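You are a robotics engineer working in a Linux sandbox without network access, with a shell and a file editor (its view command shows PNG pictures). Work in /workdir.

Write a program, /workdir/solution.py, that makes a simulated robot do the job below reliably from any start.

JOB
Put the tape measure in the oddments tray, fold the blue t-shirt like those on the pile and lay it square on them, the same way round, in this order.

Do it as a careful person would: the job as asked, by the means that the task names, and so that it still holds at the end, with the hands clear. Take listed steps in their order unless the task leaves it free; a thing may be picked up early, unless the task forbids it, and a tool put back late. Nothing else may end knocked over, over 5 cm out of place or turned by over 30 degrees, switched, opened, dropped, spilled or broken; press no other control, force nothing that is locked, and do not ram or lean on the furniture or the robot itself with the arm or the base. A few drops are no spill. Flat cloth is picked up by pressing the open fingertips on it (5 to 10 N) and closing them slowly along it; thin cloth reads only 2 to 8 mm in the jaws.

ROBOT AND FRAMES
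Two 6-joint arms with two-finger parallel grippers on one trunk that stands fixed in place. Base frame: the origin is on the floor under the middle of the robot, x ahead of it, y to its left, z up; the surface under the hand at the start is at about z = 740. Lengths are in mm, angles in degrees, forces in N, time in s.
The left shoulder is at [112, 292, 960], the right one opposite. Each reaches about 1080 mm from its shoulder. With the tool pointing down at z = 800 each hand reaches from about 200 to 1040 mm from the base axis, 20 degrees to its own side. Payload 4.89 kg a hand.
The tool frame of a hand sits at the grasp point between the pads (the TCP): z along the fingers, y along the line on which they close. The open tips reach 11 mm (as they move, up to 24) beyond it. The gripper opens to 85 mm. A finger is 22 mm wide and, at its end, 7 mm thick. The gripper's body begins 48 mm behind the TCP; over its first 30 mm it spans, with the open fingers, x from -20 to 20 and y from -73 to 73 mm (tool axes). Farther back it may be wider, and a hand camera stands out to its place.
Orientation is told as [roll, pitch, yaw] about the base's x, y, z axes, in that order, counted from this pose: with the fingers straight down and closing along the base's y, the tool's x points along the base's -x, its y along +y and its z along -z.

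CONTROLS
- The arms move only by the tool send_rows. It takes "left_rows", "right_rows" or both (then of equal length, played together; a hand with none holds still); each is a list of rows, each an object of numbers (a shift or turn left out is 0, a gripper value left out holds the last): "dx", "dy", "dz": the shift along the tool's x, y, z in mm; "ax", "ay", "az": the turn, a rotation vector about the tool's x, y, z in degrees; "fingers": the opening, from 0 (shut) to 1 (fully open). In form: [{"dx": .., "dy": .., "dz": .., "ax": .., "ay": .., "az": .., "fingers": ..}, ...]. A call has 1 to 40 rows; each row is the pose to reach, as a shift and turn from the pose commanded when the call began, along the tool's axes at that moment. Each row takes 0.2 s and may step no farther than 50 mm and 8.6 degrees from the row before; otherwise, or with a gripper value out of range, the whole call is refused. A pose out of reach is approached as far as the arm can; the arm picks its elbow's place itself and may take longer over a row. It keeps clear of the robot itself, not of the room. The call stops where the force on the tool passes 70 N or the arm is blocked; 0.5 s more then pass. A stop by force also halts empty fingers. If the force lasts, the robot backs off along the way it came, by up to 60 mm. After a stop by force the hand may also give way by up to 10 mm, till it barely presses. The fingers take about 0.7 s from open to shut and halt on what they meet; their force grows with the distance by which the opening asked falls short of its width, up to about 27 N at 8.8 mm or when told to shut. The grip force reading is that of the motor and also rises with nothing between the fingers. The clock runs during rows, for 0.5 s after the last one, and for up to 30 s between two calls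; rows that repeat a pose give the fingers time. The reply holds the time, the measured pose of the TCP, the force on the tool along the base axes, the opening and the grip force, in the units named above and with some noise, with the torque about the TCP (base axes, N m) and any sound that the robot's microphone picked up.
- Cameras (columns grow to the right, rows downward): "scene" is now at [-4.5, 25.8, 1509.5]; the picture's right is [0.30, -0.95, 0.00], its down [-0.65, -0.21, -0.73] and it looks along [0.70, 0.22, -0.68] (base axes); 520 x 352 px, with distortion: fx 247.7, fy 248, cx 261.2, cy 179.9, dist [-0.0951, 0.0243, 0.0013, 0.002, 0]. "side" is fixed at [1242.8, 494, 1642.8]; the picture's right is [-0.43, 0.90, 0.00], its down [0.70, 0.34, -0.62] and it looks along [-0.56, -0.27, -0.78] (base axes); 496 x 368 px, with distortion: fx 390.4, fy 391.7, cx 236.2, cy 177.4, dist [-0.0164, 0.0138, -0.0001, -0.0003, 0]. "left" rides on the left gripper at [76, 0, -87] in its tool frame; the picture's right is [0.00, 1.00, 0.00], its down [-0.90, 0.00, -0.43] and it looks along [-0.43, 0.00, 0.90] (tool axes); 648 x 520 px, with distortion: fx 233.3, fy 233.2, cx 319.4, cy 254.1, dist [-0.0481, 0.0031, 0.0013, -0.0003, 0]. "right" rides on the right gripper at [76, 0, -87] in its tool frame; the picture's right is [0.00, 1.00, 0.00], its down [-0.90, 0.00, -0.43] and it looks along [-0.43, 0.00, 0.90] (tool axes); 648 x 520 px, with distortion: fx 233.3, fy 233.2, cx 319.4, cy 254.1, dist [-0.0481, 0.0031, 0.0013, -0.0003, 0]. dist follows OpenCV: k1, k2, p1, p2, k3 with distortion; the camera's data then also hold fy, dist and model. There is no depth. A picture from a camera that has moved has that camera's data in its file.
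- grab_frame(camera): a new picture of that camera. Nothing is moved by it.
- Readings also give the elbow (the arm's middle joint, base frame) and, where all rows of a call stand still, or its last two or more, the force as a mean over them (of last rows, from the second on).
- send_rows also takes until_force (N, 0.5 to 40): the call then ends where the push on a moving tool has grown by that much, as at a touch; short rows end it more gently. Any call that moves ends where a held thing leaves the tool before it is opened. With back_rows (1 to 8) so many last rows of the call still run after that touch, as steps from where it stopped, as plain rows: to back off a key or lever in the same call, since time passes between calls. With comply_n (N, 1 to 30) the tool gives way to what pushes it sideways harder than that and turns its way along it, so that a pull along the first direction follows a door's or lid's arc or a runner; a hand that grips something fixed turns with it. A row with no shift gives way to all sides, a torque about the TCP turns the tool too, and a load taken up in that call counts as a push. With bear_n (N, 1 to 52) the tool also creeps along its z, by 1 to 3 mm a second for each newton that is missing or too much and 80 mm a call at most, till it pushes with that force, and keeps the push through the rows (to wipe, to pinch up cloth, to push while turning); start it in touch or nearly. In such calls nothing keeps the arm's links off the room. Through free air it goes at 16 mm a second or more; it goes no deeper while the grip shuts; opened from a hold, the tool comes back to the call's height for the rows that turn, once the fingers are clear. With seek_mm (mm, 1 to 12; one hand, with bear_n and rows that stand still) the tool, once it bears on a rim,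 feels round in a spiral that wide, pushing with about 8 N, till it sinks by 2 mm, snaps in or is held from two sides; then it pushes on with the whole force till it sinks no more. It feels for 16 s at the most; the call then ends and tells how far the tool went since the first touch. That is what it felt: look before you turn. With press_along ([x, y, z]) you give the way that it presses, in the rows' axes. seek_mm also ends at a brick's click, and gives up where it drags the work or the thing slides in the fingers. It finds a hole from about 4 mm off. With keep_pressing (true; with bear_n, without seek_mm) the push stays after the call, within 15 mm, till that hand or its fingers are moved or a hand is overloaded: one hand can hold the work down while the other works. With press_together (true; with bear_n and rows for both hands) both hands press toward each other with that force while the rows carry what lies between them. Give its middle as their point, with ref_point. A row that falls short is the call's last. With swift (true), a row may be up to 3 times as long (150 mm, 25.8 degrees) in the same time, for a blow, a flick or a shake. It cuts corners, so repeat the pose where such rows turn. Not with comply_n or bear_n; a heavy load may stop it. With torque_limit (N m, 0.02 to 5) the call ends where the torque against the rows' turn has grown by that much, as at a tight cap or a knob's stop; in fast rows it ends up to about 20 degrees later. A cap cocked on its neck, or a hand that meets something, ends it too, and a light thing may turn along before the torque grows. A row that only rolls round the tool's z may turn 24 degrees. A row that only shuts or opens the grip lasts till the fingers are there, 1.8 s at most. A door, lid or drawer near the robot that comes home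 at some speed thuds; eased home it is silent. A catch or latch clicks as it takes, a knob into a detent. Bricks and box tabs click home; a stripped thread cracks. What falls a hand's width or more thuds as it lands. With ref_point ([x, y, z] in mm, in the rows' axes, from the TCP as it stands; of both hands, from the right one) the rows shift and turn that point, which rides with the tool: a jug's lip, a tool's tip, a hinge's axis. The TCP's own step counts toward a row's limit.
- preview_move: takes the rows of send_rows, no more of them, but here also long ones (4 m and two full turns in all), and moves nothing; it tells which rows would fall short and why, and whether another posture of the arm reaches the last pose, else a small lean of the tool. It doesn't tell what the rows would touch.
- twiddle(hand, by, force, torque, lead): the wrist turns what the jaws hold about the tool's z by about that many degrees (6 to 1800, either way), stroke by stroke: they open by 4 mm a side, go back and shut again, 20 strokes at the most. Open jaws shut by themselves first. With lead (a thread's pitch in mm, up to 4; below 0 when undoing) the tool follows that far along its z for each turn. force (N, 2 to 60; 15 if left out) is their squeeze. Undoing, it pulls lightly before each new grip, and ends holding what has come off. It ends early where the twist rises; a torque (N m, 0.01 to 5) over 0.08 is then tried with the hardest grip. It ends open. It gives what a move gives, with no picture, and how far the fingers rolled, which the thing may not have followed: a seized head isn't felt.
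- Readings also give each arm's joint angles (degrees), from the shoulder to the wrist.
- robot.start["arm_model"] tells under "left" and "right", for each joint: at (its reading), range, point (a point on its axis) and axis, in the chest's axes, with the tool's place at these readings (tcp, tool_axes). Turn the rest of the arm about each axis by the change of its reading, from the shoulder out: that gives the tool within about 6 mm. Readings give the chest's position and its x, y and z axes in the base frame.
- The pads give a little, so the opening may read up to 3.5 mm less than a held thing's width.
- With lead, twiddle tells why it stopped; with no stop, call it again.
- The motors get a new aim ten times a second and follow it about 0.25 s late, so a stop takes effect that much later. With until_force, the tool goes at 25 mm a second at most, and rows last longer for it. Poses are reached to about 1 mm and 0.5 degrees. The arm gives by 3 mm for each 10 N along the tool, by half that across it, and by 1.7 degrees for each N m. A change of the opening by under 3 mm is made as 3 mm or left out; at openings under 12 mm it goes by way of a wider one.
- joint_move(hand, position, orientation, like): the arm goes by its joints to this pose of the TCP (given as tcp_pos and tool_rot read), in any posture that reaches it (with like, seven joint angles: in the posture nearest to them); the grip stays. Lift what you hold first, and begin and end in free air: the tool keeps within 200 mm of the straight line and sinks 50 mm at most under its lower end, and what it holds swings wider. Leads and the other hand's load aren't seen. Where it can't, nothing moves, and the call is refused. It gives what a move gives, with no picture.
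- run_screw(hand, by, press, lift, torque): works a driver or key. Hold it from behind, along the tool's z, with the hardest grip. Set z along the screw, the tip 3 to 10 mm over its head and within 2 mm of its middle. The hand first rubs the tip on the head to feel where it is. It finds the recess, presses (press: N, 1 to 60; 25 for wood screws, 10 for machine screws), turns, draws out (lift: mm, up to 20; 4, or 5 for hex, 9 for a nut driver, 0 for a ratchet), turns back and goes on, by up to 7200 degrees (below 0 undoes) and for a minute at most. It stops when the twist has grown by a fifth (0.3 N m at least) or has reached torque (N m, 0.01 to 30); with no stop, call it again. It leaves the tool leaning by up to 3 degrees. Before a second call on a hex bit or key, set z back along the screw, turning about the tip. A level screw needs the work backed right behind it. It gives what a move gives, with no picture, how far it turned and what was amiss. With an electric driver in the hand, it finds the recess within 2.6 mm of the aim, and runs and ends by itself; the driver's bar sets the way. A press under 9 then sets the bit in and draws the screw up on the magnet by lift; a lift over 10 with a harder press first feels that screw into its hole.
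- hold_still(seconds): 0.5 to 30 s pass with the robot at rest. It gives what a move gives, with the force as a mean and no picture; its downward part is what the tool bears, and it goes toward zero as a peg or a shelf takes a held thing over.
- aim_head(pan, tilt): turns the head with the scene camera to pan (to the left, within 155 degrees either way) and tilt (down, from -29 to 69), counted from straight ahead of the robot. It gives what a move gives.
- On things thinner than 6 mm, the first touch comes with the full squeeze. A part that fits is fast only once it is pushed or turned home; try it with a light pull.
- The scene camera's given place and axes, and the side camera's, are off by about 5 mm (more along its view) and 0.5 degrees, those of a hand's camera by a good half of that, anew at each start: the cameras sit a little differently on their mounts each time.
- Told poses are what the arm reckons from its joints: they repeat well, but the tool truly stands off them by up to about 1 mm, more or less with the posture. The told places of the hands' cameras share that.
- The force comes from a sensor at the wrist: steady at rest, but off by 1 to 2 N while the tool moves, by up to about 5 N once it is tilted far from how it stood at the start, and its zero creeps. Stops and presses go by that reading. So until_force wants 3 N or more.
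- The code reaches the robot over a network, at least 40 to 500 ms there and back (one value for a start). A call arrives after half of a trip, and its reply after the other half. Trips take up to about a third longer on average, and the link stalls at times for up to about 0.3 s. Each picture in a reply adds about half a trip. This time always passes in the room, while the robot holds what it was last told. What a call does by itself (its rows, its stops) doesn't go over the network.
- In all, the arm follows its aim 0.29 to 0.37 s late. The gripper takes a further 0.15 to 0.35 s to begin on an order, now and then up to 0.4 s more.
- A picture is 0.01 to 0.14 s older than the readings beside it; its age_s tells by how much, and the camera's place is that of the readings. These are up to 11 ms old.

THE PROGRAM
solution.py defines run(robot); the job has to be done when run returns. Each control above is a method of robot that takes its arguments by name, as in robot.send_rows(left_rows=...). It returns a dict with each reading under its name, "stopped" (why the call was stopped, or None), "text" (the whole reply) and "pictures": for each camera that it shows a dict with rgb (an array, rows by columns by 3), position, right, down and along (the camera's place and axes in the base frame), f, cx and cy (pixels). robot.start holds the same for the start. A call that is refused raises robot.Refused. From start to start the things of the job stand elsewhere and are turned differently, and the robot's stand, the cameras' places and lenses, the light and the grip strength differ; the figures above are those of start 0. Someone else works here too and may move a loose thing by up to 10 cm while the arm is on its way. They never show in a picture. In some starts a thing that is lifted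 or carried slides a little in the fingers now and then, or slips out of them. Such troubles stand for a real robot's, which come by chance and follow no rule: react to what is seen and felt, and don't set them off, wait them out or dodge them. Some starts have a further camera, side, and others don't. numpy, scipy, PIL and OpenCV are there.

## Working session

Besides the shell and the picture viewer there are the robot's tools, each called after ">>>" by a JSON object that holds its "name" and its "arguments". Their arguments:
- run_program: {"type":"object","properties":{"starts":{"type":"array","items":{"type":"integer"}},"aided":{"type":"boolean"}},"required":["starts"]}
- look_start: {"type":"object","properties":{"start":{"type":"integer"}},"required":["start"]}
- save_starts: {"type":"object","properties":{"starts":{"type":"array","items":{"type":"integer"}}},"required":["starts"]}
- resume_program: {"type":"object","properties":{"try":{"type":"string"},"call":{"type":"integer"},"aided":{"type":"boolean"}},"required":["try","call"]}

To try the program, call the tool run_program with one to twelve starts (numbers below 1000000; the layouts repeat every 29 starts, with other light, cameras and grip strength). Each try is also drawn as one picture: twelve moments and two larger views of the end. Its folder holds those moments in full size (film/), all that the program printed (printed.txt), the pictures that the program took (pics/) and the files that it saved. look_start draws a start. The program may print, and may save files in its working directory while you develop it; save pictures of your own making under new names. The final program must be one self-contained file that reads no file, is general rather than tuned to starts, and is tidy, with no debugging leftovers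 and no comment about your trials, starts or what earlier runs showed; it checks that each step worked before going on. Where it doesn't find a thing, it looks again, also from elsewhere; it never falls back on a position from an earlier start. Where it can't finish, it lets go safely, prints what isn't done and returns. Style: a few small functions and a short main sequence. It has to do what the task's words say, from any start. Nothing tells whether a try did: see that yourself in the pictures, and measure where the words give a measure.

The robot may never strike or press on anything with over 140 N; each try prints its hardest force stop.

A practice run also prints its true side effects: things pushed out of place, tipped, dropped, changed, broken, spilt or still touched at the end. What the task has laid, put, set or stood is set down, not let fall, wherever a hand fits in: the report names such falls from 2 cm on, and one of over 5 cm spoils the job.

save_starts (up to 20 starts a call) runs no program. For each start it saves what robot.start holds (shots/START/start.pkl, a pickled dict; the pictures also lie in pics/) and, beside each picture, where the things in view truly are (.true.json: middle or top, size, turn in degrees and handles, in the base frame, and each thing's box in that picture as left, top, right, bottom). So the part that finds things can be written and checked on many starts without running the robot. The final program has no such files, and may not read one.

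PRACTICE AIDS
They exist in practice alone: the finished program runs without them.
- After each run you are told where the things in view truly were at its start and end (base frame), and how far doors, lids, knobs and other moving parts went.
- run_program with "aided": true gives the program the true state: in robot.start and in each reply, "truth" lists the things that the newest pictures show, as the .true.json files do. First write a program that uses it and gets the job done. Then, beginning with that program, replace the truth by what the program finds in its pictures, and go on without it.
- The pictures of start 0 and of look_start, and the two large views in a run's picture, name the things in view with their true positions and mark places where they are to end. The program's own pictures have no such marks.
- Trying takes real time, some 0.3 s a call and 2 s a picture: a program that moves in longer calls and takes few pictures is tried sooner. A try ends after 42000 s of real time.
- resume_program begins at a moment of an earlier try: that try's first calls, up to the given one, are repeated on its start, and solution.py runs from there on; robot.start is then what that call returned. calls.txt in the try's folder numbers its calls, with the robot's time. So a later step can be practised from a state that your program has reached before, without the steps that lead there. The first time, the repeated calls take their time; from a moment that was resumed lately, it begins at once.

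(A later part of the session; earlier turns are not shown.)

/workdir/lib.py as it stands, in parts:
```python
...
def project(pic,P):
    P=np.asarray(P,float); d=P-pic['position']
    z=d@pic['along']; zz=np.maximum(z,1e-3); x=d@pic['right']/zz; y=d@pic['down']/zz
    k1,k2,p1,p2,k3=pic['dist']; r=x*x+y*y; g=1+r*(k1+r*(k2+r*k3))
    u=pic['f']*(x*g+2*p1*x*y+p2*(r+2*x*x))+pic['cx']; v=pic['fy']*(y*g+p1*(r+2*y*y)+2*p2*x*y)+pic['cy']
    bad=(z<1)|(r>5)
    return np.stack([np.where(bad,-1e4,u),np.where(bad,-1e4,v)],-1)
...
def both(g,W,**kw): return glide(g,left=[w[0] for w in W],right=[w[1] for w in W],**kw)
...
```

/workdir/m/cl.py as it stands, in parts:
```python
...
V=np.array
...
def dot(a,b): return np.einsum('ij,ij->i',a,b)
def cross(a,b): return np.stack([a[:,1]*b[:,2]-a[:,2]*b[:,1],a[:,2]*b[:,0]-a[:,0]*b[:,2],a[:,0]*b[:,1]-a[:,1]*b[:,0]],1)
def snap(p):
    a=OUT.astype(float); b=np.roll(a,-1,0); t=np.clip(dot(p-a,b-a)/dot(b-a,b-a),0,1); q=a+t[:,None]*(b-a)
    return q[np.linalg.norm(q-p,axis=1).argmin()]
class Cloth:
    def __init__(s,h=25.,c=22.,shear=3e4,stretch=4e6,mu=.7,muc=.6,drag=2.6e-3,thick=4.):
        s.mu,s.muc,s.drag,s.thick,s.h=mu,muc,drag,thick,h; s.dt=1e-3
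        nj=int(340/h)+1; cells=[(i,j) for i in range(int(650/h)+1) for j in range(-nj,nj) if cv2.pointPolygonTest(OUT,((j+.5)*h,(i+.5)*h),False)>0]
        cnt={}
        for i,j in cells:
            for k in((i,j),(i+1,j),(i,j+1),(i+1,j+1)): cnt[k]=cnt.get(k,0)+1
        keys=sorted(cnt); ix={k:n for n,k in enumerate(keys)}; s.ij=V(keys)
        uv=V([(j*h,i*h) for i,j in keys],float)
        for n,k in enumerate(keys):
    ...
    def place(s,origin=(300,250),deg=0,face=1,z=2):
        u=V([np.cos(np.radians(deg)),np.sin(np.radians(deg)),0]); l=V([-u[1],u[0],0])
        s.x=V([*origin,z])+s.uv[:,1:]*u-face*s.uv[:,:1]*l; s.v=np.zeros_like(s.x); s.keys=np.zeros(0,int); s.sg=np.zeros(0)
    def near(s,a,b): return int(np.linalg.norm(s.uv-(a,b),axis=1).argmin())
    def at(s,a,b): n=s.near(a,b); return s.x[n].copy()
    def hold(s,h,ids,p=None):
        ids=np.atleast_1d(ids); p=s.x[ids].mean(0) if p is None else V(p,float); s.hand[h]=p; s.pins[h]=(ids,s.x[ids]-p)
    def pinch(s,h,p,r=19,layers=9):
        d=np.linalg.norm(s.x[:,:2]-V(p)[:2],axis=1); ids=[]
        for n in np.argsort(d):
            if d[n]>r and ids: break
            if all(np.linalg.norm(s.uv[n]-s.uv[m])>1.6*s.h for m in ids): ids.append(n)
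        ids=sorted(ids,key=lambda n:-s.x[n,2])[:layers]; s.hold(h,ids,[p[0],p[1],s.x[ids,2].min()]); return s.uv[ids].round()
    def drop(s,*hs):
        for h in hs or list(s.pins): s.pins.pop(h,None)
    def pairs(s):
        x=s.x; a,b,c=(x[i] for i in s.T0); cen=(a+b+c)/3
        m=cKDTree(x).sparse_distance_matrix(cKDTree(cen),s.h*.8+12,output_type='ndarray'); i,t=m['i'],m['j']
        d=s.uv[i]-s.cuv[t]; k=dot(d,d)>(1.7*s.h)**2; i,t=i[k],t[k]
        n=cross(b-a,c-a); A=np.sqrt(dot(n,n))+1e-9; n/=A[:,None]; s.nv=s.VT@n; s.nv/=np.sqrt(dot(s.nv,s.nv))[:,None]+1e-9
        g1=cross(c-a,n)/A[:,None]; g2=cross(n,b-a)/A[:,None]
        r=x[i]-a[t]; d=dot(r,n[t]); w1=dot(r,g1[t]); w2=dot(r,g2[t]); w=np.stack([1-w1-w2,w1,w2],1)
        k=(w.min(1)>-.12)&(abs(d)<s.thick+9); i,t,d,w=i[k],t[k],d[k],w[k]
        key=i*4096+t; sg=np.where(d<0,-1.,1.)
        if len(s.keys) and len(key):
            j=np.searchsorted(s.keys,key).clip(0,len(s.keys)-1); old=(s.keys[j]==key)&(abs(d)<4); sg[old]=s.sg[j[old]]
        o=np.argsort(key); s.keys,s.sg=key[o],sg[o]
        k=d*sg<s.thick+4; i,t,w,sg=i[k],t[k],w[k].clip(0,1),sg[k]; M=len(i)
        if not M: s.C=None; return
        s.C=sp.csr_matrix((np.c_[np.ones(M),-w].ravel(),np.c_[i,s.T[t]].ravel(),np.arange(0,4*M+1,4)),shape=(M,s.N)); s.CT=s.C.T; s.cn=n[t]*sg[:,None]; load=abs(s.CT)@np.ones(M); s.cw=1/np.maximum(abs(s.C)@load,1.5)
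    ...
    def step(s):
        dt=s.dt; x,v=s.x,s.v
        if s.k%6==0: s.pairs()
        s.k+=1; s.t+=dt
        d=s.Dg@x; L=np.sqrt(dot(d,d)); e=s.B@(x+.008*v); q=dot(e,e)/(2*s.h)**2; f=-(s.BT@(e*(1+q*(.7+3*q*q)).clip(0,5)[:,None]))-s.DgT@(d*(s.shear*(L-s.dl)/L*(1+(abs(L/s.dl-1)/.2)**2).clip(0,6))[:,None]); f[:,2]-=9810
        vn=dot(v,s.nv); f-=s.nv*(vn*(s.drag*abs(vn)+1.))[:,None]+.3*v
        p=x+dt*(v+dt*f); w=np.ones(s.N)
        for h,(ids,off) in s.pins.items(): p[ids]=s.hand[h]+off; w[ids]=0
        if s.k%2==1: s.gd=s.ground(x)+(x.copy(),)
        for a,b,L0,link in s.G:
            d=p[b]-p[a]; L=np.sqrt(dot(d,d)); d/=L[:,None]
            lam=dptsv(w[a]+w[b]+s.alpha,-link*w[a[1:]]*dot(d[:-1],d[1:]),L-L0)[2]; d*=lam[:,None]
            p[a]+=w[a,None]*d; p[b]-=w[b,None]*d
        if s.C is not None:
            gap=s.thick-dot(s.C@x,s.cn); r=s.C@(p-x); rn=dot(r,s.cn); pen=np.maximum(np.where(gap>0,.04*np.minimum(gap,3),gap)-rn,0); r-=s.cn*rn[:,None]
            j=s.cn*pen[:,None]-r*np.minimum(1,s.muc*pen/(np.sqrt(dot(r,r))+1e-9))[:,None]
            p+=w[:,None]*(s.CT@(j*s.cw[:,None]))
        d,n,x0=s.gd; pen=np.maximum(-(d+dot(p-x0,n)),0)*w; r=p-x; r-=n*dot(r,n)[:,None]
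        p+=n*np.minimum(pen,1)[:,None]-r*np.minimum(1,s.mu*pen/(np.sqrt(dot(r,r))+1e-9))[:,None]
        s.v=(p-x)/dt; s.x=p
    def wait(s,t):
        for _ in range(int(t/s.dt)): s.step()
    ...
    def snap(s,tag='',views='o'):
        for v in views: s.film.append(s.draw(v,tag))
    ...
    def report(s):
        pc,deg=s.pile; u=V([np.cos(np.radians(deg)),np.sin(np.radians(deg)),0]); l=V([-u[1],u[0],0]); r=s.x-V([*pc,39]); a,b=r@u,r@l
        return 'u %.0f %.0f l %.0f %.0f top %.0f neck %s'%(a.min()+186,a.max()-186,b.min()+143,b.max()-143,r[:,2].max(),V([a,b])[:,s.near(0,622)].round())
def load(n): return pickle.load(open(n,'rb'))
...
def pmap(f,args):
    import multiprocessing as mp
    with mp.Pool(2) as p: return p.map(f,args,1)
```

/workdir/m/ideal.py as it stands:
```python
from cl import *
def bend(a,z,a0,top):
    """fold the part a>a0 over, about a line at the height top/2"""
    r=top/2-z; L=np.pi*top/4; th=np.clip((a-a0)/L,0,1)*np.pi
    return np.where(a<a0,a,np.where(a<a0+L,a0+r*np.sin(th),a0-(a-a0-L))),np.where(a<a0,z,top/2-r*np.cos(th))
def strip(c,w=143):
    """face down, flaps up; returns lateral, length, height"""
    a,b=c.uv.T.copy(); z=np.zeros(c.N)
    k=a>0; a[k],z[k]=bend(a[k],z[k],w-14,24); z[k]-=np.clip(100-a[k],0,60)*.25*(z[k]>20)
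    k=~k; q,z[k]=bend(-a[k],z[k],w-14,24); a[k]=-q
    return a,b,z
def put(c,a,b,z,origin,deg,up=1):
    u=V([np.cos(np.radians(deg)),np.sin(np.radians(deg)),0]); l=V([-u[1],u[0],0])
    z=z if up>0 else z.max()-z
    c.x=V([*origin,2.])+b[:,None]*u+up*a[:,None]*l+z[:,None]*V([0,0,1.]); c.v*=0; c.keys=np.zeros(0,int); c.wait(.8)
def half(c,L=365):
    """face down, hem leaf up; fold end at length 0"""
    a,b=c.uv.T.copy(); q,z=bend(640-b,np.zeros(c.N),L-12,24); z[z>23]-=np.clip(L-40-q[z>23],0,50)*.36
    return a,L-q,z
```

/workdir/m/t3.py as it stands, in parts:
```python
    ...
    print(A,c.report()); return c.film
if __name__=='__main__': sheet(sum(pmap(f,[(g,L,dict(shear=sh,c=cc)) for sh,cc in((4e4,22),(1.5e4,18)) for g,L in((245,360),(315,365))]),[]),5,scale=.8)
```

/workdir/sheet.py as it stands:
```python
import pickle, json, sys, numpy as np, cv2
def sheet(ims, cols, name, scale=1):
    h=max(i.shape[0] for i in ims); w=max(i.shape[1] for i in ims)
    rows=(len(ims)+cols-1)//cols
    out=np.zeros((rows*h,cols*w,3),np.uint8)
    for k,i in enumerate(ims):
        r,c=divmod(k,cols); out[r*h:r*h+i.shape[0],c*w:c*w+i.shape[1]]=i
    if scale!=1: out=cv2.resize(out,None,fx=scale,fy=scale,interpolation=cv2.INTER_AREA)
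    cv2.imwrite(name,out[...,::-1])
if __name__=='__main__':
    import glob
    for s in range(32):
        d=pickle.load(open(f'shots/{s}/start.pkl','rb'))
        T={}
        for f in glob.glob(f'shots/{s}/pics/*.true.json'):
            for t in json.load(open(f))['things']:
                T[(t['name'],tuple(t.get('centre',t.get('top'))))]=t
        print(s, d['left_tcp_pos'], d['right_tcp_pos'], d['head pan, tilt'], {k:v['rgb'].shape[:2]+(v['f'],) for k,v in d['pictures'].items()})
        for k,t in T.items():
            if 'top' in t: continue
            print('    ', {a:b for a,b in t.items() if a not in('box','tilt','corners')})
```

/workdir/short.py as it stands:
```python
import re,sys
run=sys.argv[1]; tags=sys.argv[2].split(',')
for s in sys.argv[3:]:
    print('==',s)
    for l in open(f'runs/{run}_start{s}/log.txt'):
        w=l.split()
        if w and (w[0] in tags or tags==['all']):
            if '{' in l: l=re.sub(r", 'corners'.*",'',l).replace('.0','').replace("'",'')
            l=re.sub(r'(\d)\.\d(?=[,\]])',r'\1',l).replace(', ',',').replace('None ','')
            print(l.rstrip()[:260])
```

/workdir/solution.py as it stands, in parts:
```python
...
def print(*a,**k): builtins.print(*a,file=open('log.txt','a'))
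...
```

View /workdir/v/t.png

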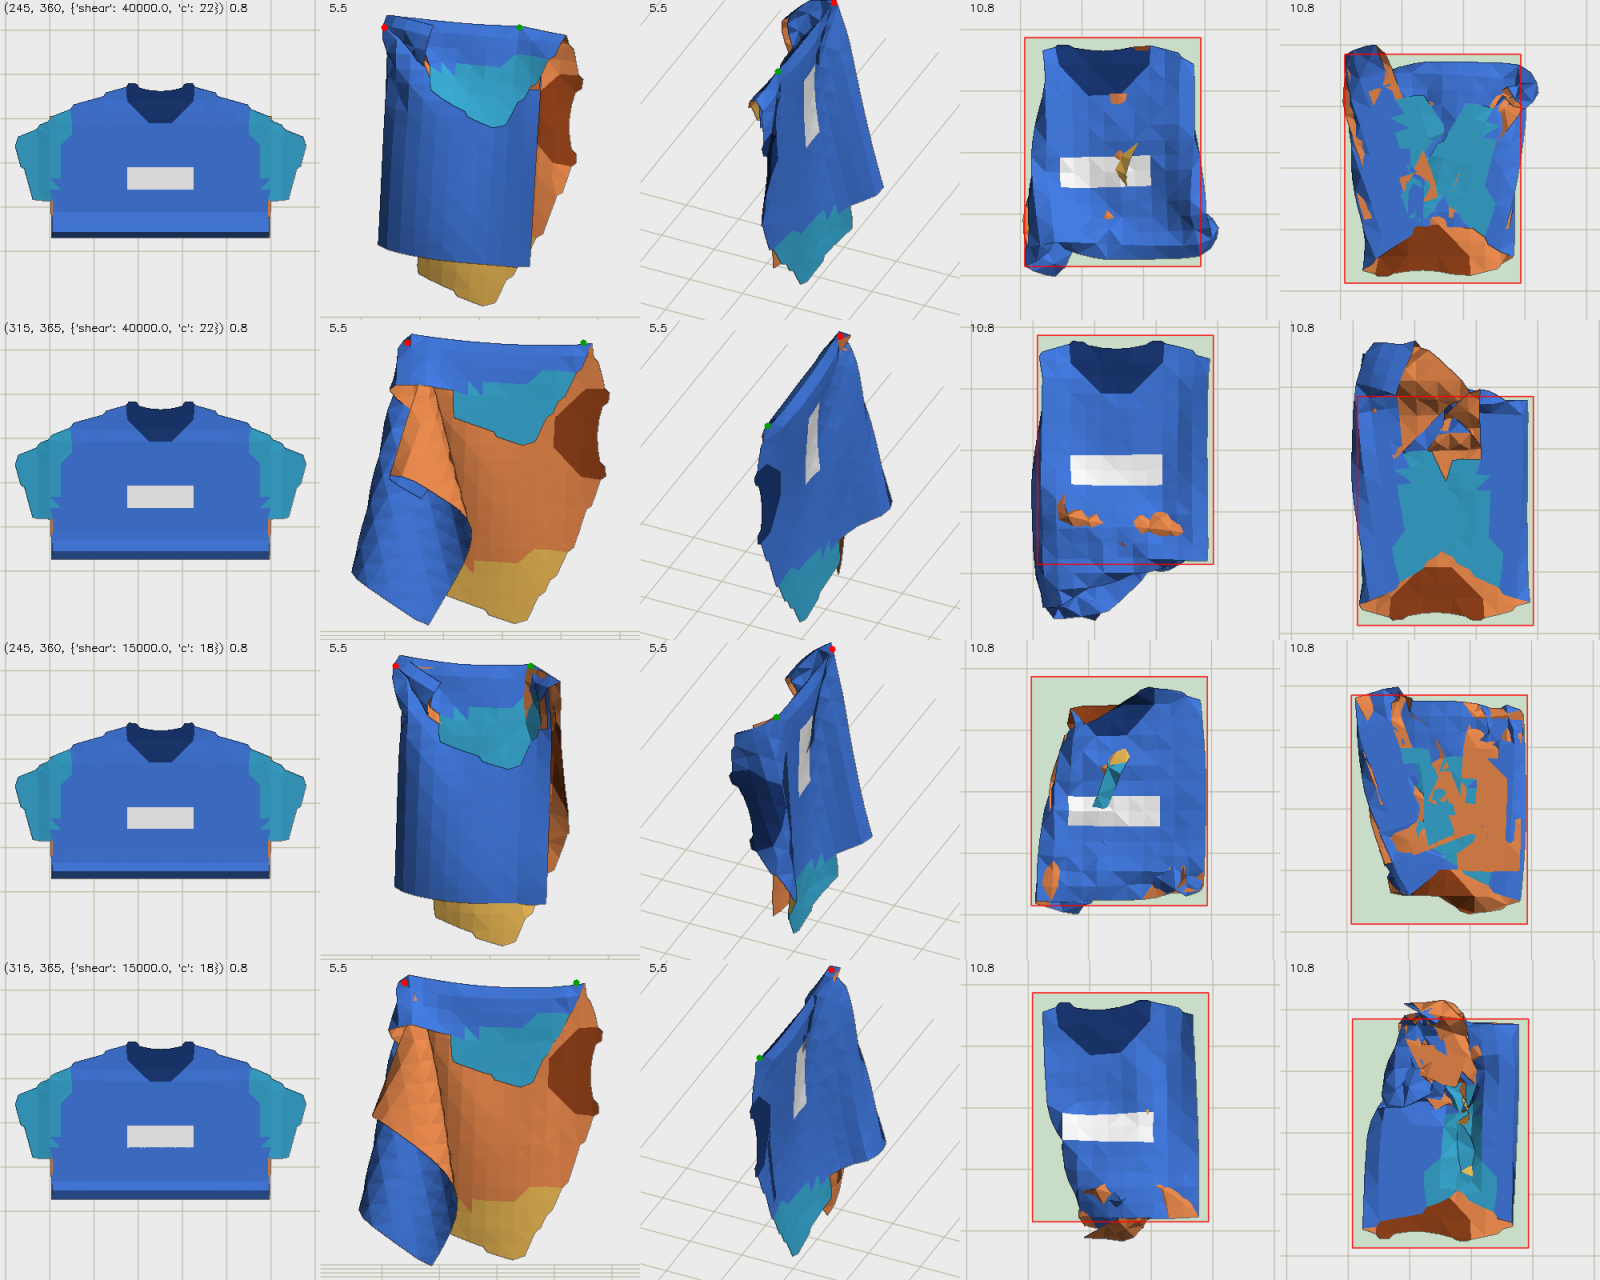

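```bash
cd /workdir; cat > tmp1.py <<'E'
import pickle,cv2,numpy as np
from lib import *
from sheet import sheet
L=lambda f: pickle.load(open(f,'rb'))
def crop(f,P,w=170,S=480):
    p=L(f); u,v=project(p,P); M=np.array([[S/w,0,S/2-u*S/w],[0,S/w,S/2-v*S/w]]); im=cv2.warpAffine(p['rgb'],M,(S,S),flags=cv2.INTER_CUBIC)
    return (255*(im/255.)**.65).astype(np.uint8)
ims=[]
for s in (2,4):
    r=f'runs/006_start{s}/'; t=[t for t in L(r+'k.pkl')['truth'] if t['name'].startswith('blue')][0]; c=np.array(t['centre']); print(t)
    ims+=[crop(r+'f_scene.pkl',[750,320,1000],250),crop(r+'k_scene.pkl',c),crop(r+'k.pkl',c,240),crop(r+'i.pkl',[740,330,750],260)]
sheet(ims,4,'v/t.png')
E
python3 tmp1.py; python3 short.py 006 pinch,line,taut,span,half,strip,hang,f,i,k,m 2 4
```

```text
{'name': 'blue works t-shirt', 'centre': [853.0, -61.0, 970.0], 'corners': [[939.0, -200.0, 886.0], [942.0, 39.0, 862.0], [748.0, 34.0, 884.0], [835.0, -217.0, 931.0]], 'top_z': 1210.0, 'own_corners': [[790.0, 31.0, 825.0], [823.0, -173.0, 927.0], [897.0, -187.0, 883.0], [831.0, 79.0, 838.0]], 'lies_open': 0.14, 'neck': [903.0, -9.0, 850.0]}
{'name': 'blue works t-shirt', 'centre': [863.0, -79.0, 975.0], 'corners': [[915.0, -228.0, 884.0], [934.0, 60.0, 783.0], [767.0, -5.0, 846.0], [826.0, -216.0, 927.0]], 'top_z': 1195.0, 'own_corners': [[816.0, 37.0, 791.0], [830.0, -124.0, 932.0], [865.0, -206.0, 886.0], [927.0, 33.0, 775.0]], 'lies_open': 0.11, 'neck': [922.0, -45.0, 827.0]}
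== 2
pinch t=39.6 l [796,610,766] [-0,-0,-16] F[-1,-0,6] gap 6.4 g7.5 | r [834,205,768] [-0,-20,32] F[-0,-0,7] gap 2.0 g30.2
pinch t=64.3 l [626,159,767] [0,-10,0] F[0,-0,6] gap 2.4 g29.6 | r [890,108,766] [0,-18,14] F[-1,-0,5] gap 2.0 g29.7
line t=70.2 l [740,657,1238] [7,-10,-91] F[-0,-0,-0] gap 2.0 g30.2 | r [728,92,1235] [39,-17,-87] F[-0,1,-0] gap 2.0 g29.6
taut t=73.0 l [740,656,1238] [7,-10,-91] F[-0,-0,-0] gap 2.0 g29.5 | r [728,48,1235] [39,-17,-87] F[0,1,-0] gap 2.0 g29.8
span 606.6749716096415
    f {own_corners: [[734,608,884],[715,626,1083],[721,50,1177],[881,335,743]],neck: [755,64,915],top_z: 1233,lies_open: 0.21
half t=76.7 l [914,671,1034] [15,-9,-93] F[0,-0,0] gap 2.0 g29.7 | r [904,64,1027] [50,-15,-90] F[-0,1,0] gap 2.0 g30.1
strip t=80.6 l [634,669,778] [15,-9,-92] F[1,-0,0] gap 2.0 g29.6 | r [632,65,818] [15,-18,-79] F[0,0,0] gap 2.0 g30.0
    i {own_corners: [[775,621,742],[765,636,756],[628,96,741],[860,329,741]],neck: [786,66,742],top_z: 779,lies_open: 0.4
strip 648.0 864.0 401.4348511417875
pinch t=99.6 l [851,403,768] [-0,-9,-90] F[-2,-0,6] gap 5.2 g4.3 | r [660,397,767] [-0,-26,75] F[1,-0,7] gap 3.2 g4.1
hang t=106.1 l [818,9,1205] [-11,-42,9] F[2,1,0] gap 2.4 g30.2 | r [843,-185,1208] [-10,17,170] F[0,1,-0] gap 2.8 g3.8
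    k {own_corners: [[790,31,825],[823,-173,927],[897,-187,883],[831,79,838]],neck: [903,-9,850],top_z: 1210,lies_open: 0.14
    m {own_corners: [[857,-2,781],[931,-192,790],[1018,-172,780],[955,102,741]],neck: [1043,3,794],top_z: 844,lies_open: 0.31
== 4
pinch t=40.5 l [744,584,766] [0,-0,-19] F[-0,0,6] gap 5.9 g6.5 | r [763,175,767] [0,-2,28] F[-1,1,5] gap 2.3 g27.8
pinch t=69.7 l [626,133,766] [-0,-10,0] F[-0,-0,6] gap 2.0 g27.5 | r [897,100,767] [0,-18,14] F[-2,1,5] gap 2.0 g27.9
line t=75.6 l [644,653,1242] [-0,-9,-90] F[-0,-0,-0] gap 2.0 g27.9 | r [632,92,1237] [25,-18,-83] F[-1,2,-1] gap 1.7 g27.8
taut t=78.5 l [644,652,1242] [-0,-9,-90] F[-0,-0,-0] gap 2.0 g27.7 | r [632,48,1237] [26,-18,-83] F[-1,3,-1] gap 1.7 g27.1
span 603.4696655506856
    f {own_corners: [[631,615,843],[628,641,1125],[616,63,1171],[807,263,741]],neck: [646,44,944],top_z: 1247,lies_open: 0.22
half t=81.7 l [925,671,1047] [18,-9,-92] F[-0,-0,-1] gap 2.0 g28.2 | r [912,66,1037] [56,-14,-91] F[-2,4,-1] gap 1.7 g27.5
strip t=85.8 l [633,671,777] [15,-9,-92] F[-0,-0,-0] gap 2.0 g27.2 | r [632,70,778] [15,-18,-80] F[-0,1,-0] gap 1.7 g27.8
    i {own_corners: [[694,660,742],[732,657,743],[652,91,741],[795,257,741]],neck: [803,48,742],top_z: 790,lies_open: 0.41
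strip 648.0 852.0 406.8050323064729
pinch t=108.0 l [826,406,768] [-0,-10,0] F[-0,0,5] gap 5.3 g4.6 | r [667,404,772] [8,-29,17] F[-0,1,6] gap 2.3 g28.1
hang t=114.6 l [829,-29,1196] [-56,7,91] F[-1,-0,-4] gap 2.6 g28.0 | r [845,-199,1203] [-34,-8,122] F[0,2,-0] gap 2.3 g28.4
    k {own_corners: [[816,37,791],[830,-124,932],[865,-206,886],[927,33,775]],neck: [922,-45,827],top_z: 1195,lies_open: 0.11
    m {own_corners: [[1000,26,753],[932,-113,795],[1013,-192,781],[1078,41,743]],neck: [1067,-26,791],top_z: 853,lies_open: 0.29
```

View /workdir/v/t.png

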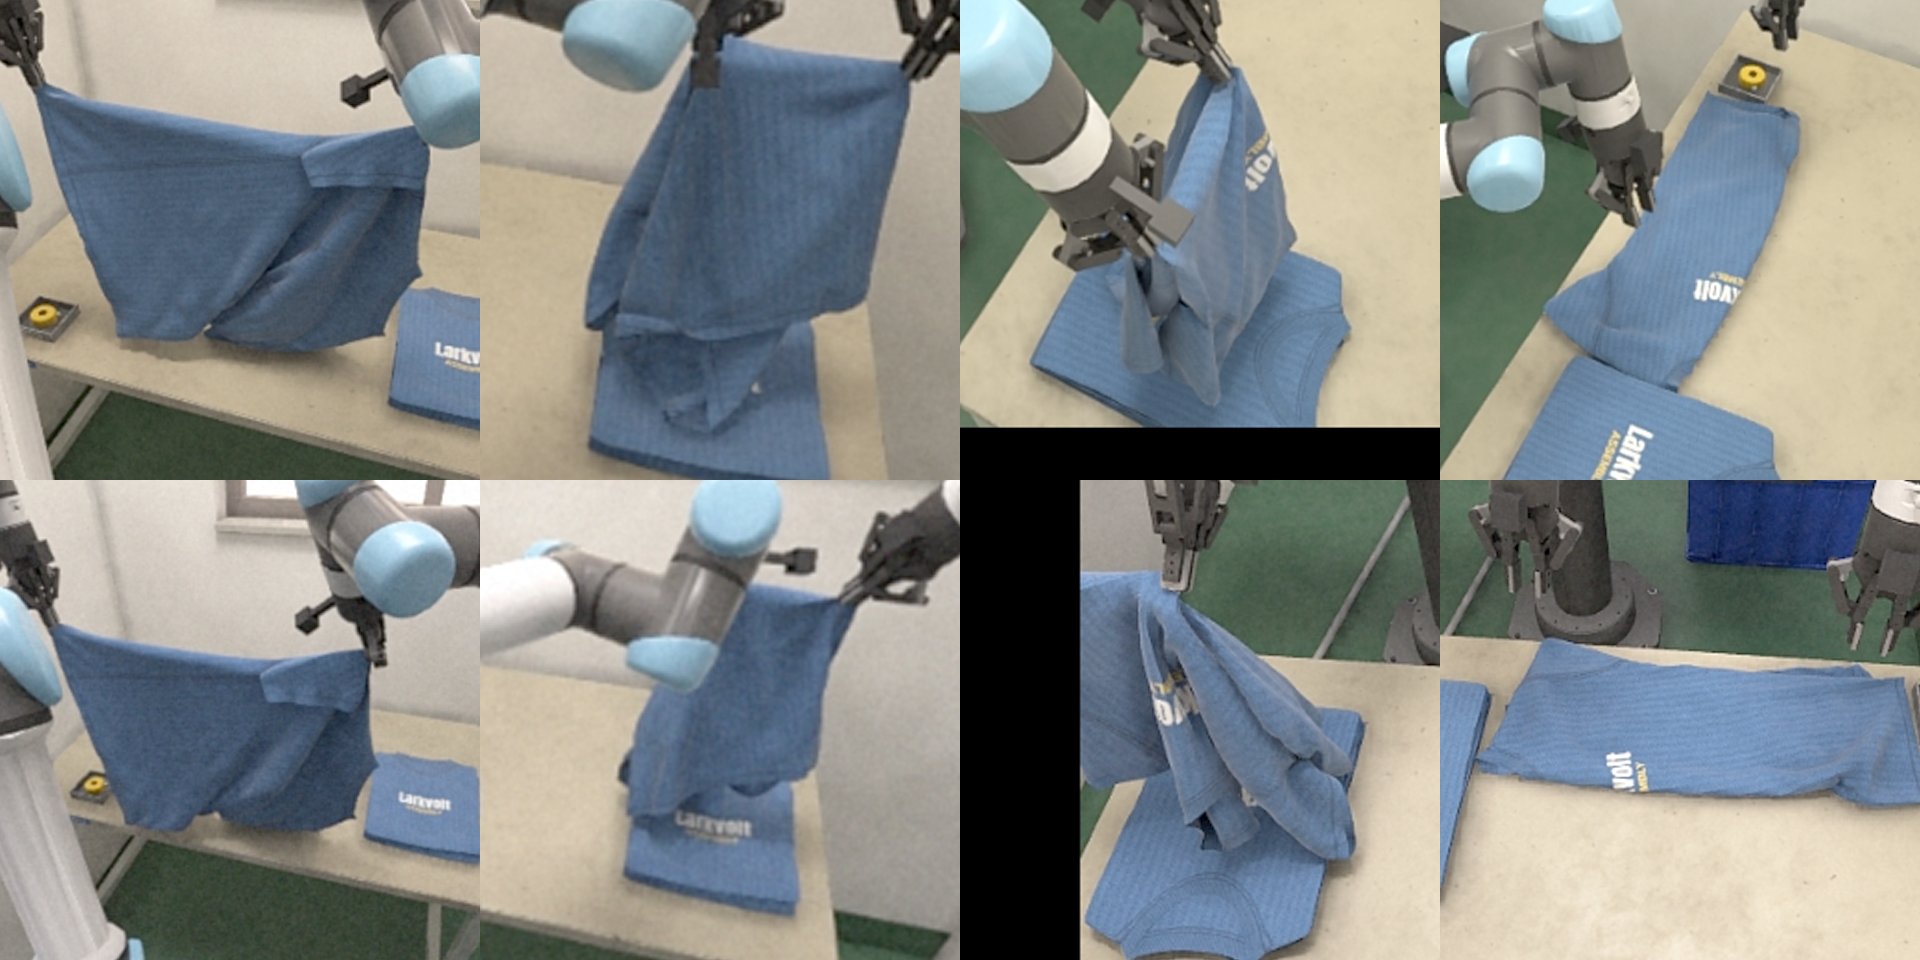

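```bash
cd /workdir/m && cat > t4.py <<'E'
from ideal import *
import sys; sys.path.append('..')
from lib import project
def render(c,pic,P,w=250,S=400):
    u,v=project(pic,P); X=c.x+[0,0,740]; uv=(project(pic,X)-[u,v])*S/w+S/2; im=np.full((S,S,3),225,np.uint8)
    T=X[c.T]; n=cross(T[:,1]-T[:,0],T[:,2]-T[:,0]); n/=np.linalg.norm(n,axis=1)[:,None]; d=np.linalg.norm(T.mean(1)-pic['position'],axis=1); n*=-np.sign(dot(n,T.mean(1)-pic['position']))[:,None]
    for t in np.argsort(-d): cv2.fillConvexPoly(im,(uv[c.T[t]]*16).astype(np.int32),tuple(V([70,125,200])*(.6+.5*(n[t]@V([-.3,.3,.9])))),16,4)
    return im
pic=pickle.load(open('../runs/006_start2/f_scene.pkl','rb'))
def f(kw):
    c=Cloth(h=21,**kw); c.edge=0; c.place((850,660),-90,1)
    c.hold('left',c.near(125,14)); c.hold('right',c.near(235,555)); 
    c.both([([740,640,200],[730,70,200]),([743,654,474],[733,43,474])],after=2); print(kw,c.uv[c.pins['right'][0]],c.at(-256,0).round(),c.at(256,0).round(),c.at(0,622).round(),c.at(-335,510).round())
    im=render(c,pic,[750,320,1000]); cv2.putText(im,str(kw),(4,14),0,.5,(0,0,0)); return im
if __name__=='__main__':
    u,v=project(pic,[750,320,1000]); real=cv2.warpAffine(pic['rgb'],V([[1.6,0,200-u*1.6],[0,1.6,200-v*1.6]]),(400,400),flags=cv2.INTER_CUBIC)
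    sheet([(255*(real/255.)**.65).astype(np.uint8)]+pmap(f,[dict(c=cc,shear=sh) for cc in(10,15,20) for sh in(1.5e4,5e4,1.2e5)]),5)
E
time python3 t4.py
```

```text
{'c': 10, 'shear': 15000.0} [[231. 546.]] [740. 689.  98.] [718. 590. 388.] [701.  90. 244.] [843. 226.   2.]
{'c': 15, 'shear': 15000.0} [[231. 546.]] [741. 706. 100.] [720. 591. 388.] [693.  89. 246.] [844. 226.   2.]
{'c': 15, 'shear': 50000.0} [[231. 546.]] [740. 710. 102.] [712. 600. 394.] [702.  77. 246.] [838. 233.   2.]
{'c': 20, 'shear': 15000.0} [[231. 546.]] [734. 708. 100.] [723. 591. 388.] [692.  85. 247.] [846. 227.   2.]
{'c': 10, 'shear': 50000.0} [[231. 546.]] [722. 689.  98.] [712. 599. 394.] [707.  79. 245.] [838. 234.   2.]
{'c': 10, 'shear': 120000.0} [[231. 546.]] [721. 671.  97.] [706. 606. 392.] [720.  74. 242.] [832. 236.   2.]
{'c': 15, 'shear': 120000.0} [[231. 546.]] [745. 704. 101.] [706. 606. 391.] [724.  71. 243.] [836. 236.   2.]
{'c': 20, 'shear': 50000.0} [[231. 546.]] [744. 711. 102.] [712. 599. 392.] [692.  84. 247.] [840. 233.   2.]
{'c': 20, 'shear': 120000.0} [[231. 546.]] [716. 701. 102.] [702. 606. 388.] [717.  68. 245.] [841. 238.   2.]
real	0m40.327s
user	1m9.369s
sys	0m0.224s
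```

View /workdir/v/t.png

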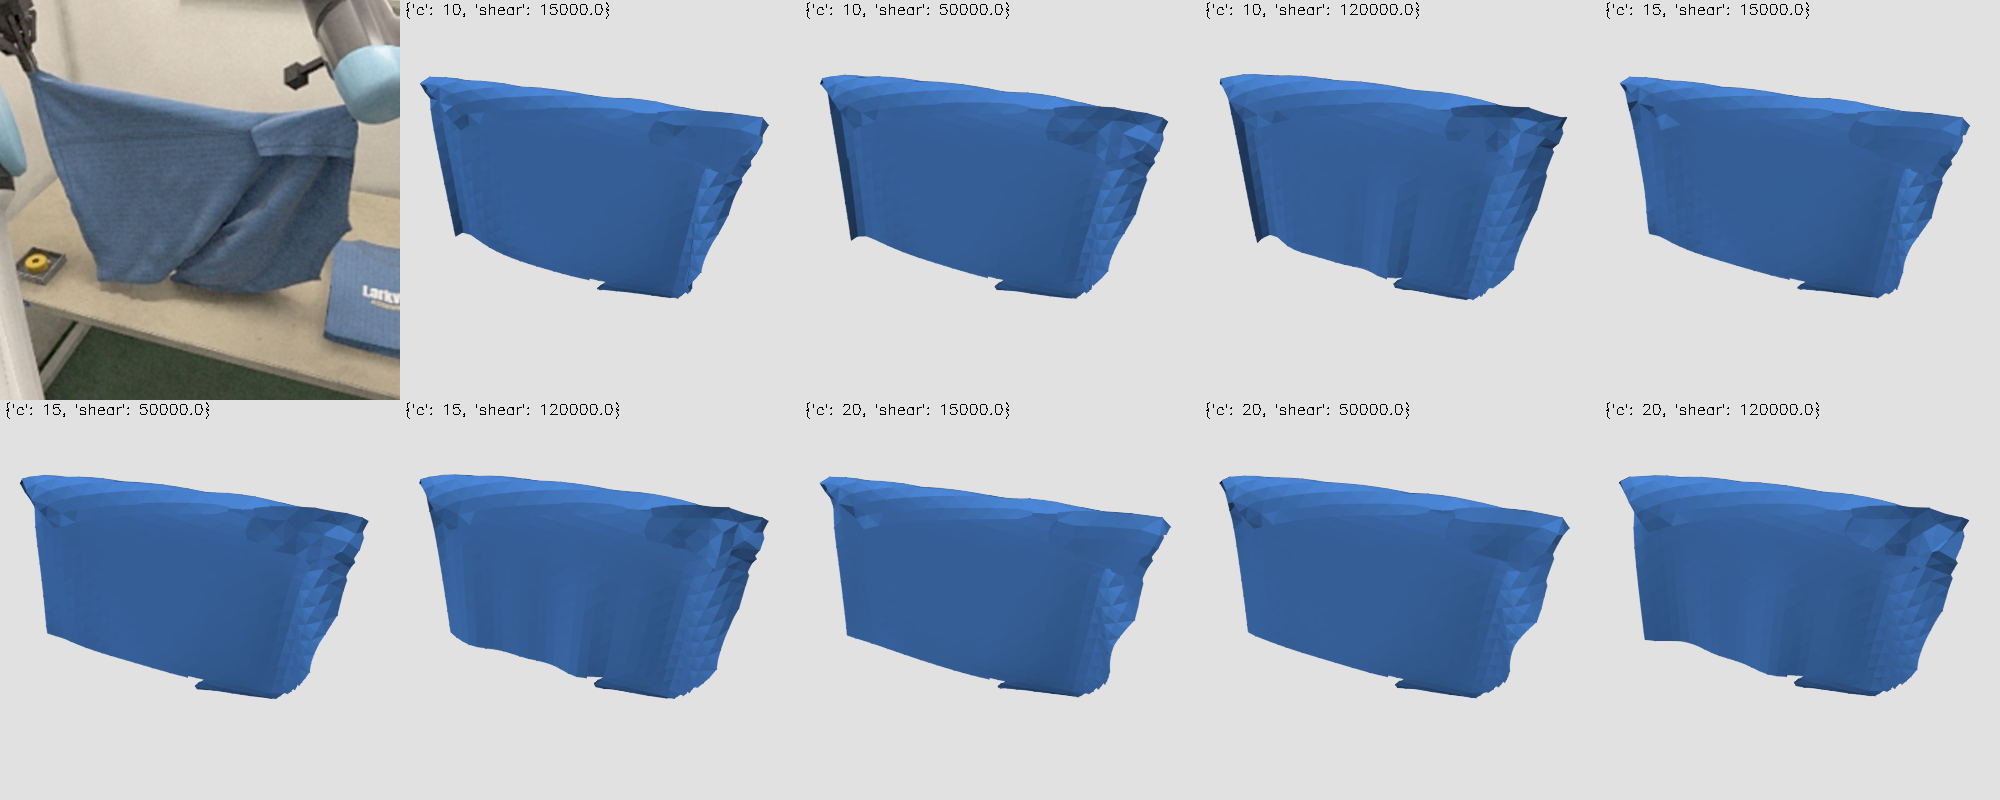

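```bash
cd /workdir/m && python3 - <<'E'
s=open('cl.py').read()
s=s.replace("(abs(d)<4); sg[old]","(abs(d)<7); sg[old]").replace("w.min(1)>-.12","w.min(1)>-.2")
old=s[s.index("            gap=s.thick-dot"):s.index("        d,n,x0=s.gd")]
new='''            gap=s.thick-dot(s.C@x,s.cn); want=np.where(gap>0,.05*np.minimum(gap,6),gap); lam=0
            for it in range(2):
                r=s.C@(p-x); rn=dot(r,s.cn); new=np.maximum(lam+(want-rn)*s.cw,0); j=s.cn*(new-lam)[:,None]; lam=new
                if it: r-=s.cn*rn[:,None]; j-=r*np.minimum(s.cw,s.muc*lam/(np.sqrt(dot(r,r))+1e-9))[:,None]
                p+=w[:,None]*(s.CT@j)
'''
s=s.replace(old,new).replace("thick=4.)","thick=4.5)").replace("c=22.,shear=3e4","c=15.,shear=5e4")
open('cl.py','w').write(s)
s=open('ideal.py').read()
s=s.replace("w-14,24); z[k]-=np.clip(100-a[k],0,60)*.25*(z[k]>20)","w-12,20); z[k]-=np.clip(110-a[k],0,50)*.26*(z[k]>19)").replace("bend(-a[k],z[k],w-14,24)","bend(-a[k],z[k],w-12,20)")
open('ideal.py','w').write(s)
E
cat > t5.py <<'E'
from ideal import *
def f(A):
    ins,kw=A; c=Cloth(**kw); c.edge=0; X=300
    put(c,*strip(c),(X,250),0,-1); c.snap(str(A),'t'); F=X+275
    print(c.pinch('left',(F,250+143-ins)),c.pinch('right',(F,250-143+ins)))
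    P=lambda x,h:(V([x,250+143-ins,h]),V([x,250-143+ins,h]))
    c.both([P(F+100,170),P(F+265,295)],after=.7); c.snap('','r')
    c.both([P(F+265,270),P(F+40,45),P(F+3,16)]); c.drop(); c.wait(.6); c.pile=((F+180,250),0); print(A,'T6',c.report()); c.snap('','tu'); c.pile=None
    G=F+235; ins=25; print(c.pinch('left',(G,250+143-ins)),c.pinch('right',(G,250-143+ins)))
    c.both([P(G-80,150),P(F+5,300)],after=1); c.snap('','o'); c.pile=((F+180,250),0)
    c.both([P(F+5,39+230),P(G-40,39+55),P(G,39+20)]); c.drop(); c.wait(.6); c.snap('','tu')
    print(A,c.report()); return c.film
if __name__=='__main__': sheet(sum(pmap(f,[(i,dict(c=cc,shear=sh)) for cc,sh in((13,5e4),(18,5e4),(15,1.5e4)) for i in(20,50)]),[]),7,scale=.66)
E
time python3 t5.py
```

```text
[[-100.  275.]
 [-175.  275.]] [[150. 275.]
 [100. 275.]
 [200. 275.]]
(50, {'c': 13, 'shear': 50000.0}) T6 u -43 -13 l -68 19 top 60 neck [153. -31.]
[[-150.  525.]
 [-200.  525.]
 [-250.  525.]] [[125. 550.]
 [204. 582.]]
(50, {'c': 13, 'shear': 50000.0}) u -75 -47 l -70 21 top 83 neck [128. -32.]
[[-150.  275.]] [[125. 275.]
 [175. 275.]]
(20, {'c': 18, 'shear': 50000.0}) T6 u -12 -14 l -30 36 top 37 neck [152.  10.]
[[-125.  525.]
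 [-225.  525.]] [[250. 500.]
 [125. 525.]
 [300. 500.]]
(20, {'c': 18, 'shear': 50000.0}) u -34 -66 l -26 36 top 64 neck [20. -0.]
[[-150.  275.]] [[125. 275.]
 [175. 275.]]
(20, {'c': 15, 'shear': 15000.0}) T6 u -2 -18 l -51 29 top 45 neck [148.  -5.]
[[-125.  525.]
 [-317.  453.]
 [-200.  550.]] [[125. 525.]]
(20, {'c': 15, 'shear': 15000.0}) u -16 -87 l -58 44 top 68 neck [-42.  19.]
[[-150.  275.]] [[175. 275.]]
(20, {'c': 13, 'shear': 50000.0}) T6 u -22 -8 l -23 41 top 36 neck [155.   5.]
[[-125.  525.]
 [-175.  525.]] [[175. 525.]
 [125.   0.]
 [250.   0.]]
(20, {'c': 13, 'shear': 50000.0}) u -27 -120 l -31 7 top 73 neck [-11.  14.]
[[-100.  275.]
 [-175.  275.]] [[100. 275.]
 [200. 275.]]
(50, {'c': 18, 'shear': 50000.0}) T6 u -44 -37 l -45 106 top 38 neck [120. -19.]
[[-125.  525.]
 [-225.  550.]] [[125. 575.]
 [273. 547.]
 [175. 575.]
 [224. 574.]]
(50, {'c': 18, 'shear': 50000.0}) u -68 -96 l -57 105 top 74 neck [52. -6.]
[[-100.  275.]
 [-175.  275.]] [[100. 275.]
 [200. 275.]]
(50, {'c': 15, 'shear': 15000.0}) T6 u 3 -19 l -11 26 top 31 neck [147.   1.]
[[-125.  525.]
 [-225.  525.]] [[125. 525.]
 [175. 525.]]
(50, {'c': 15, 'shear': 15000.0}) u -22 -128 l -19 44 top 48 neck [-36.   6.]
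real	1m33.069s
user	2m56.753s
sys	0m0.378s
```

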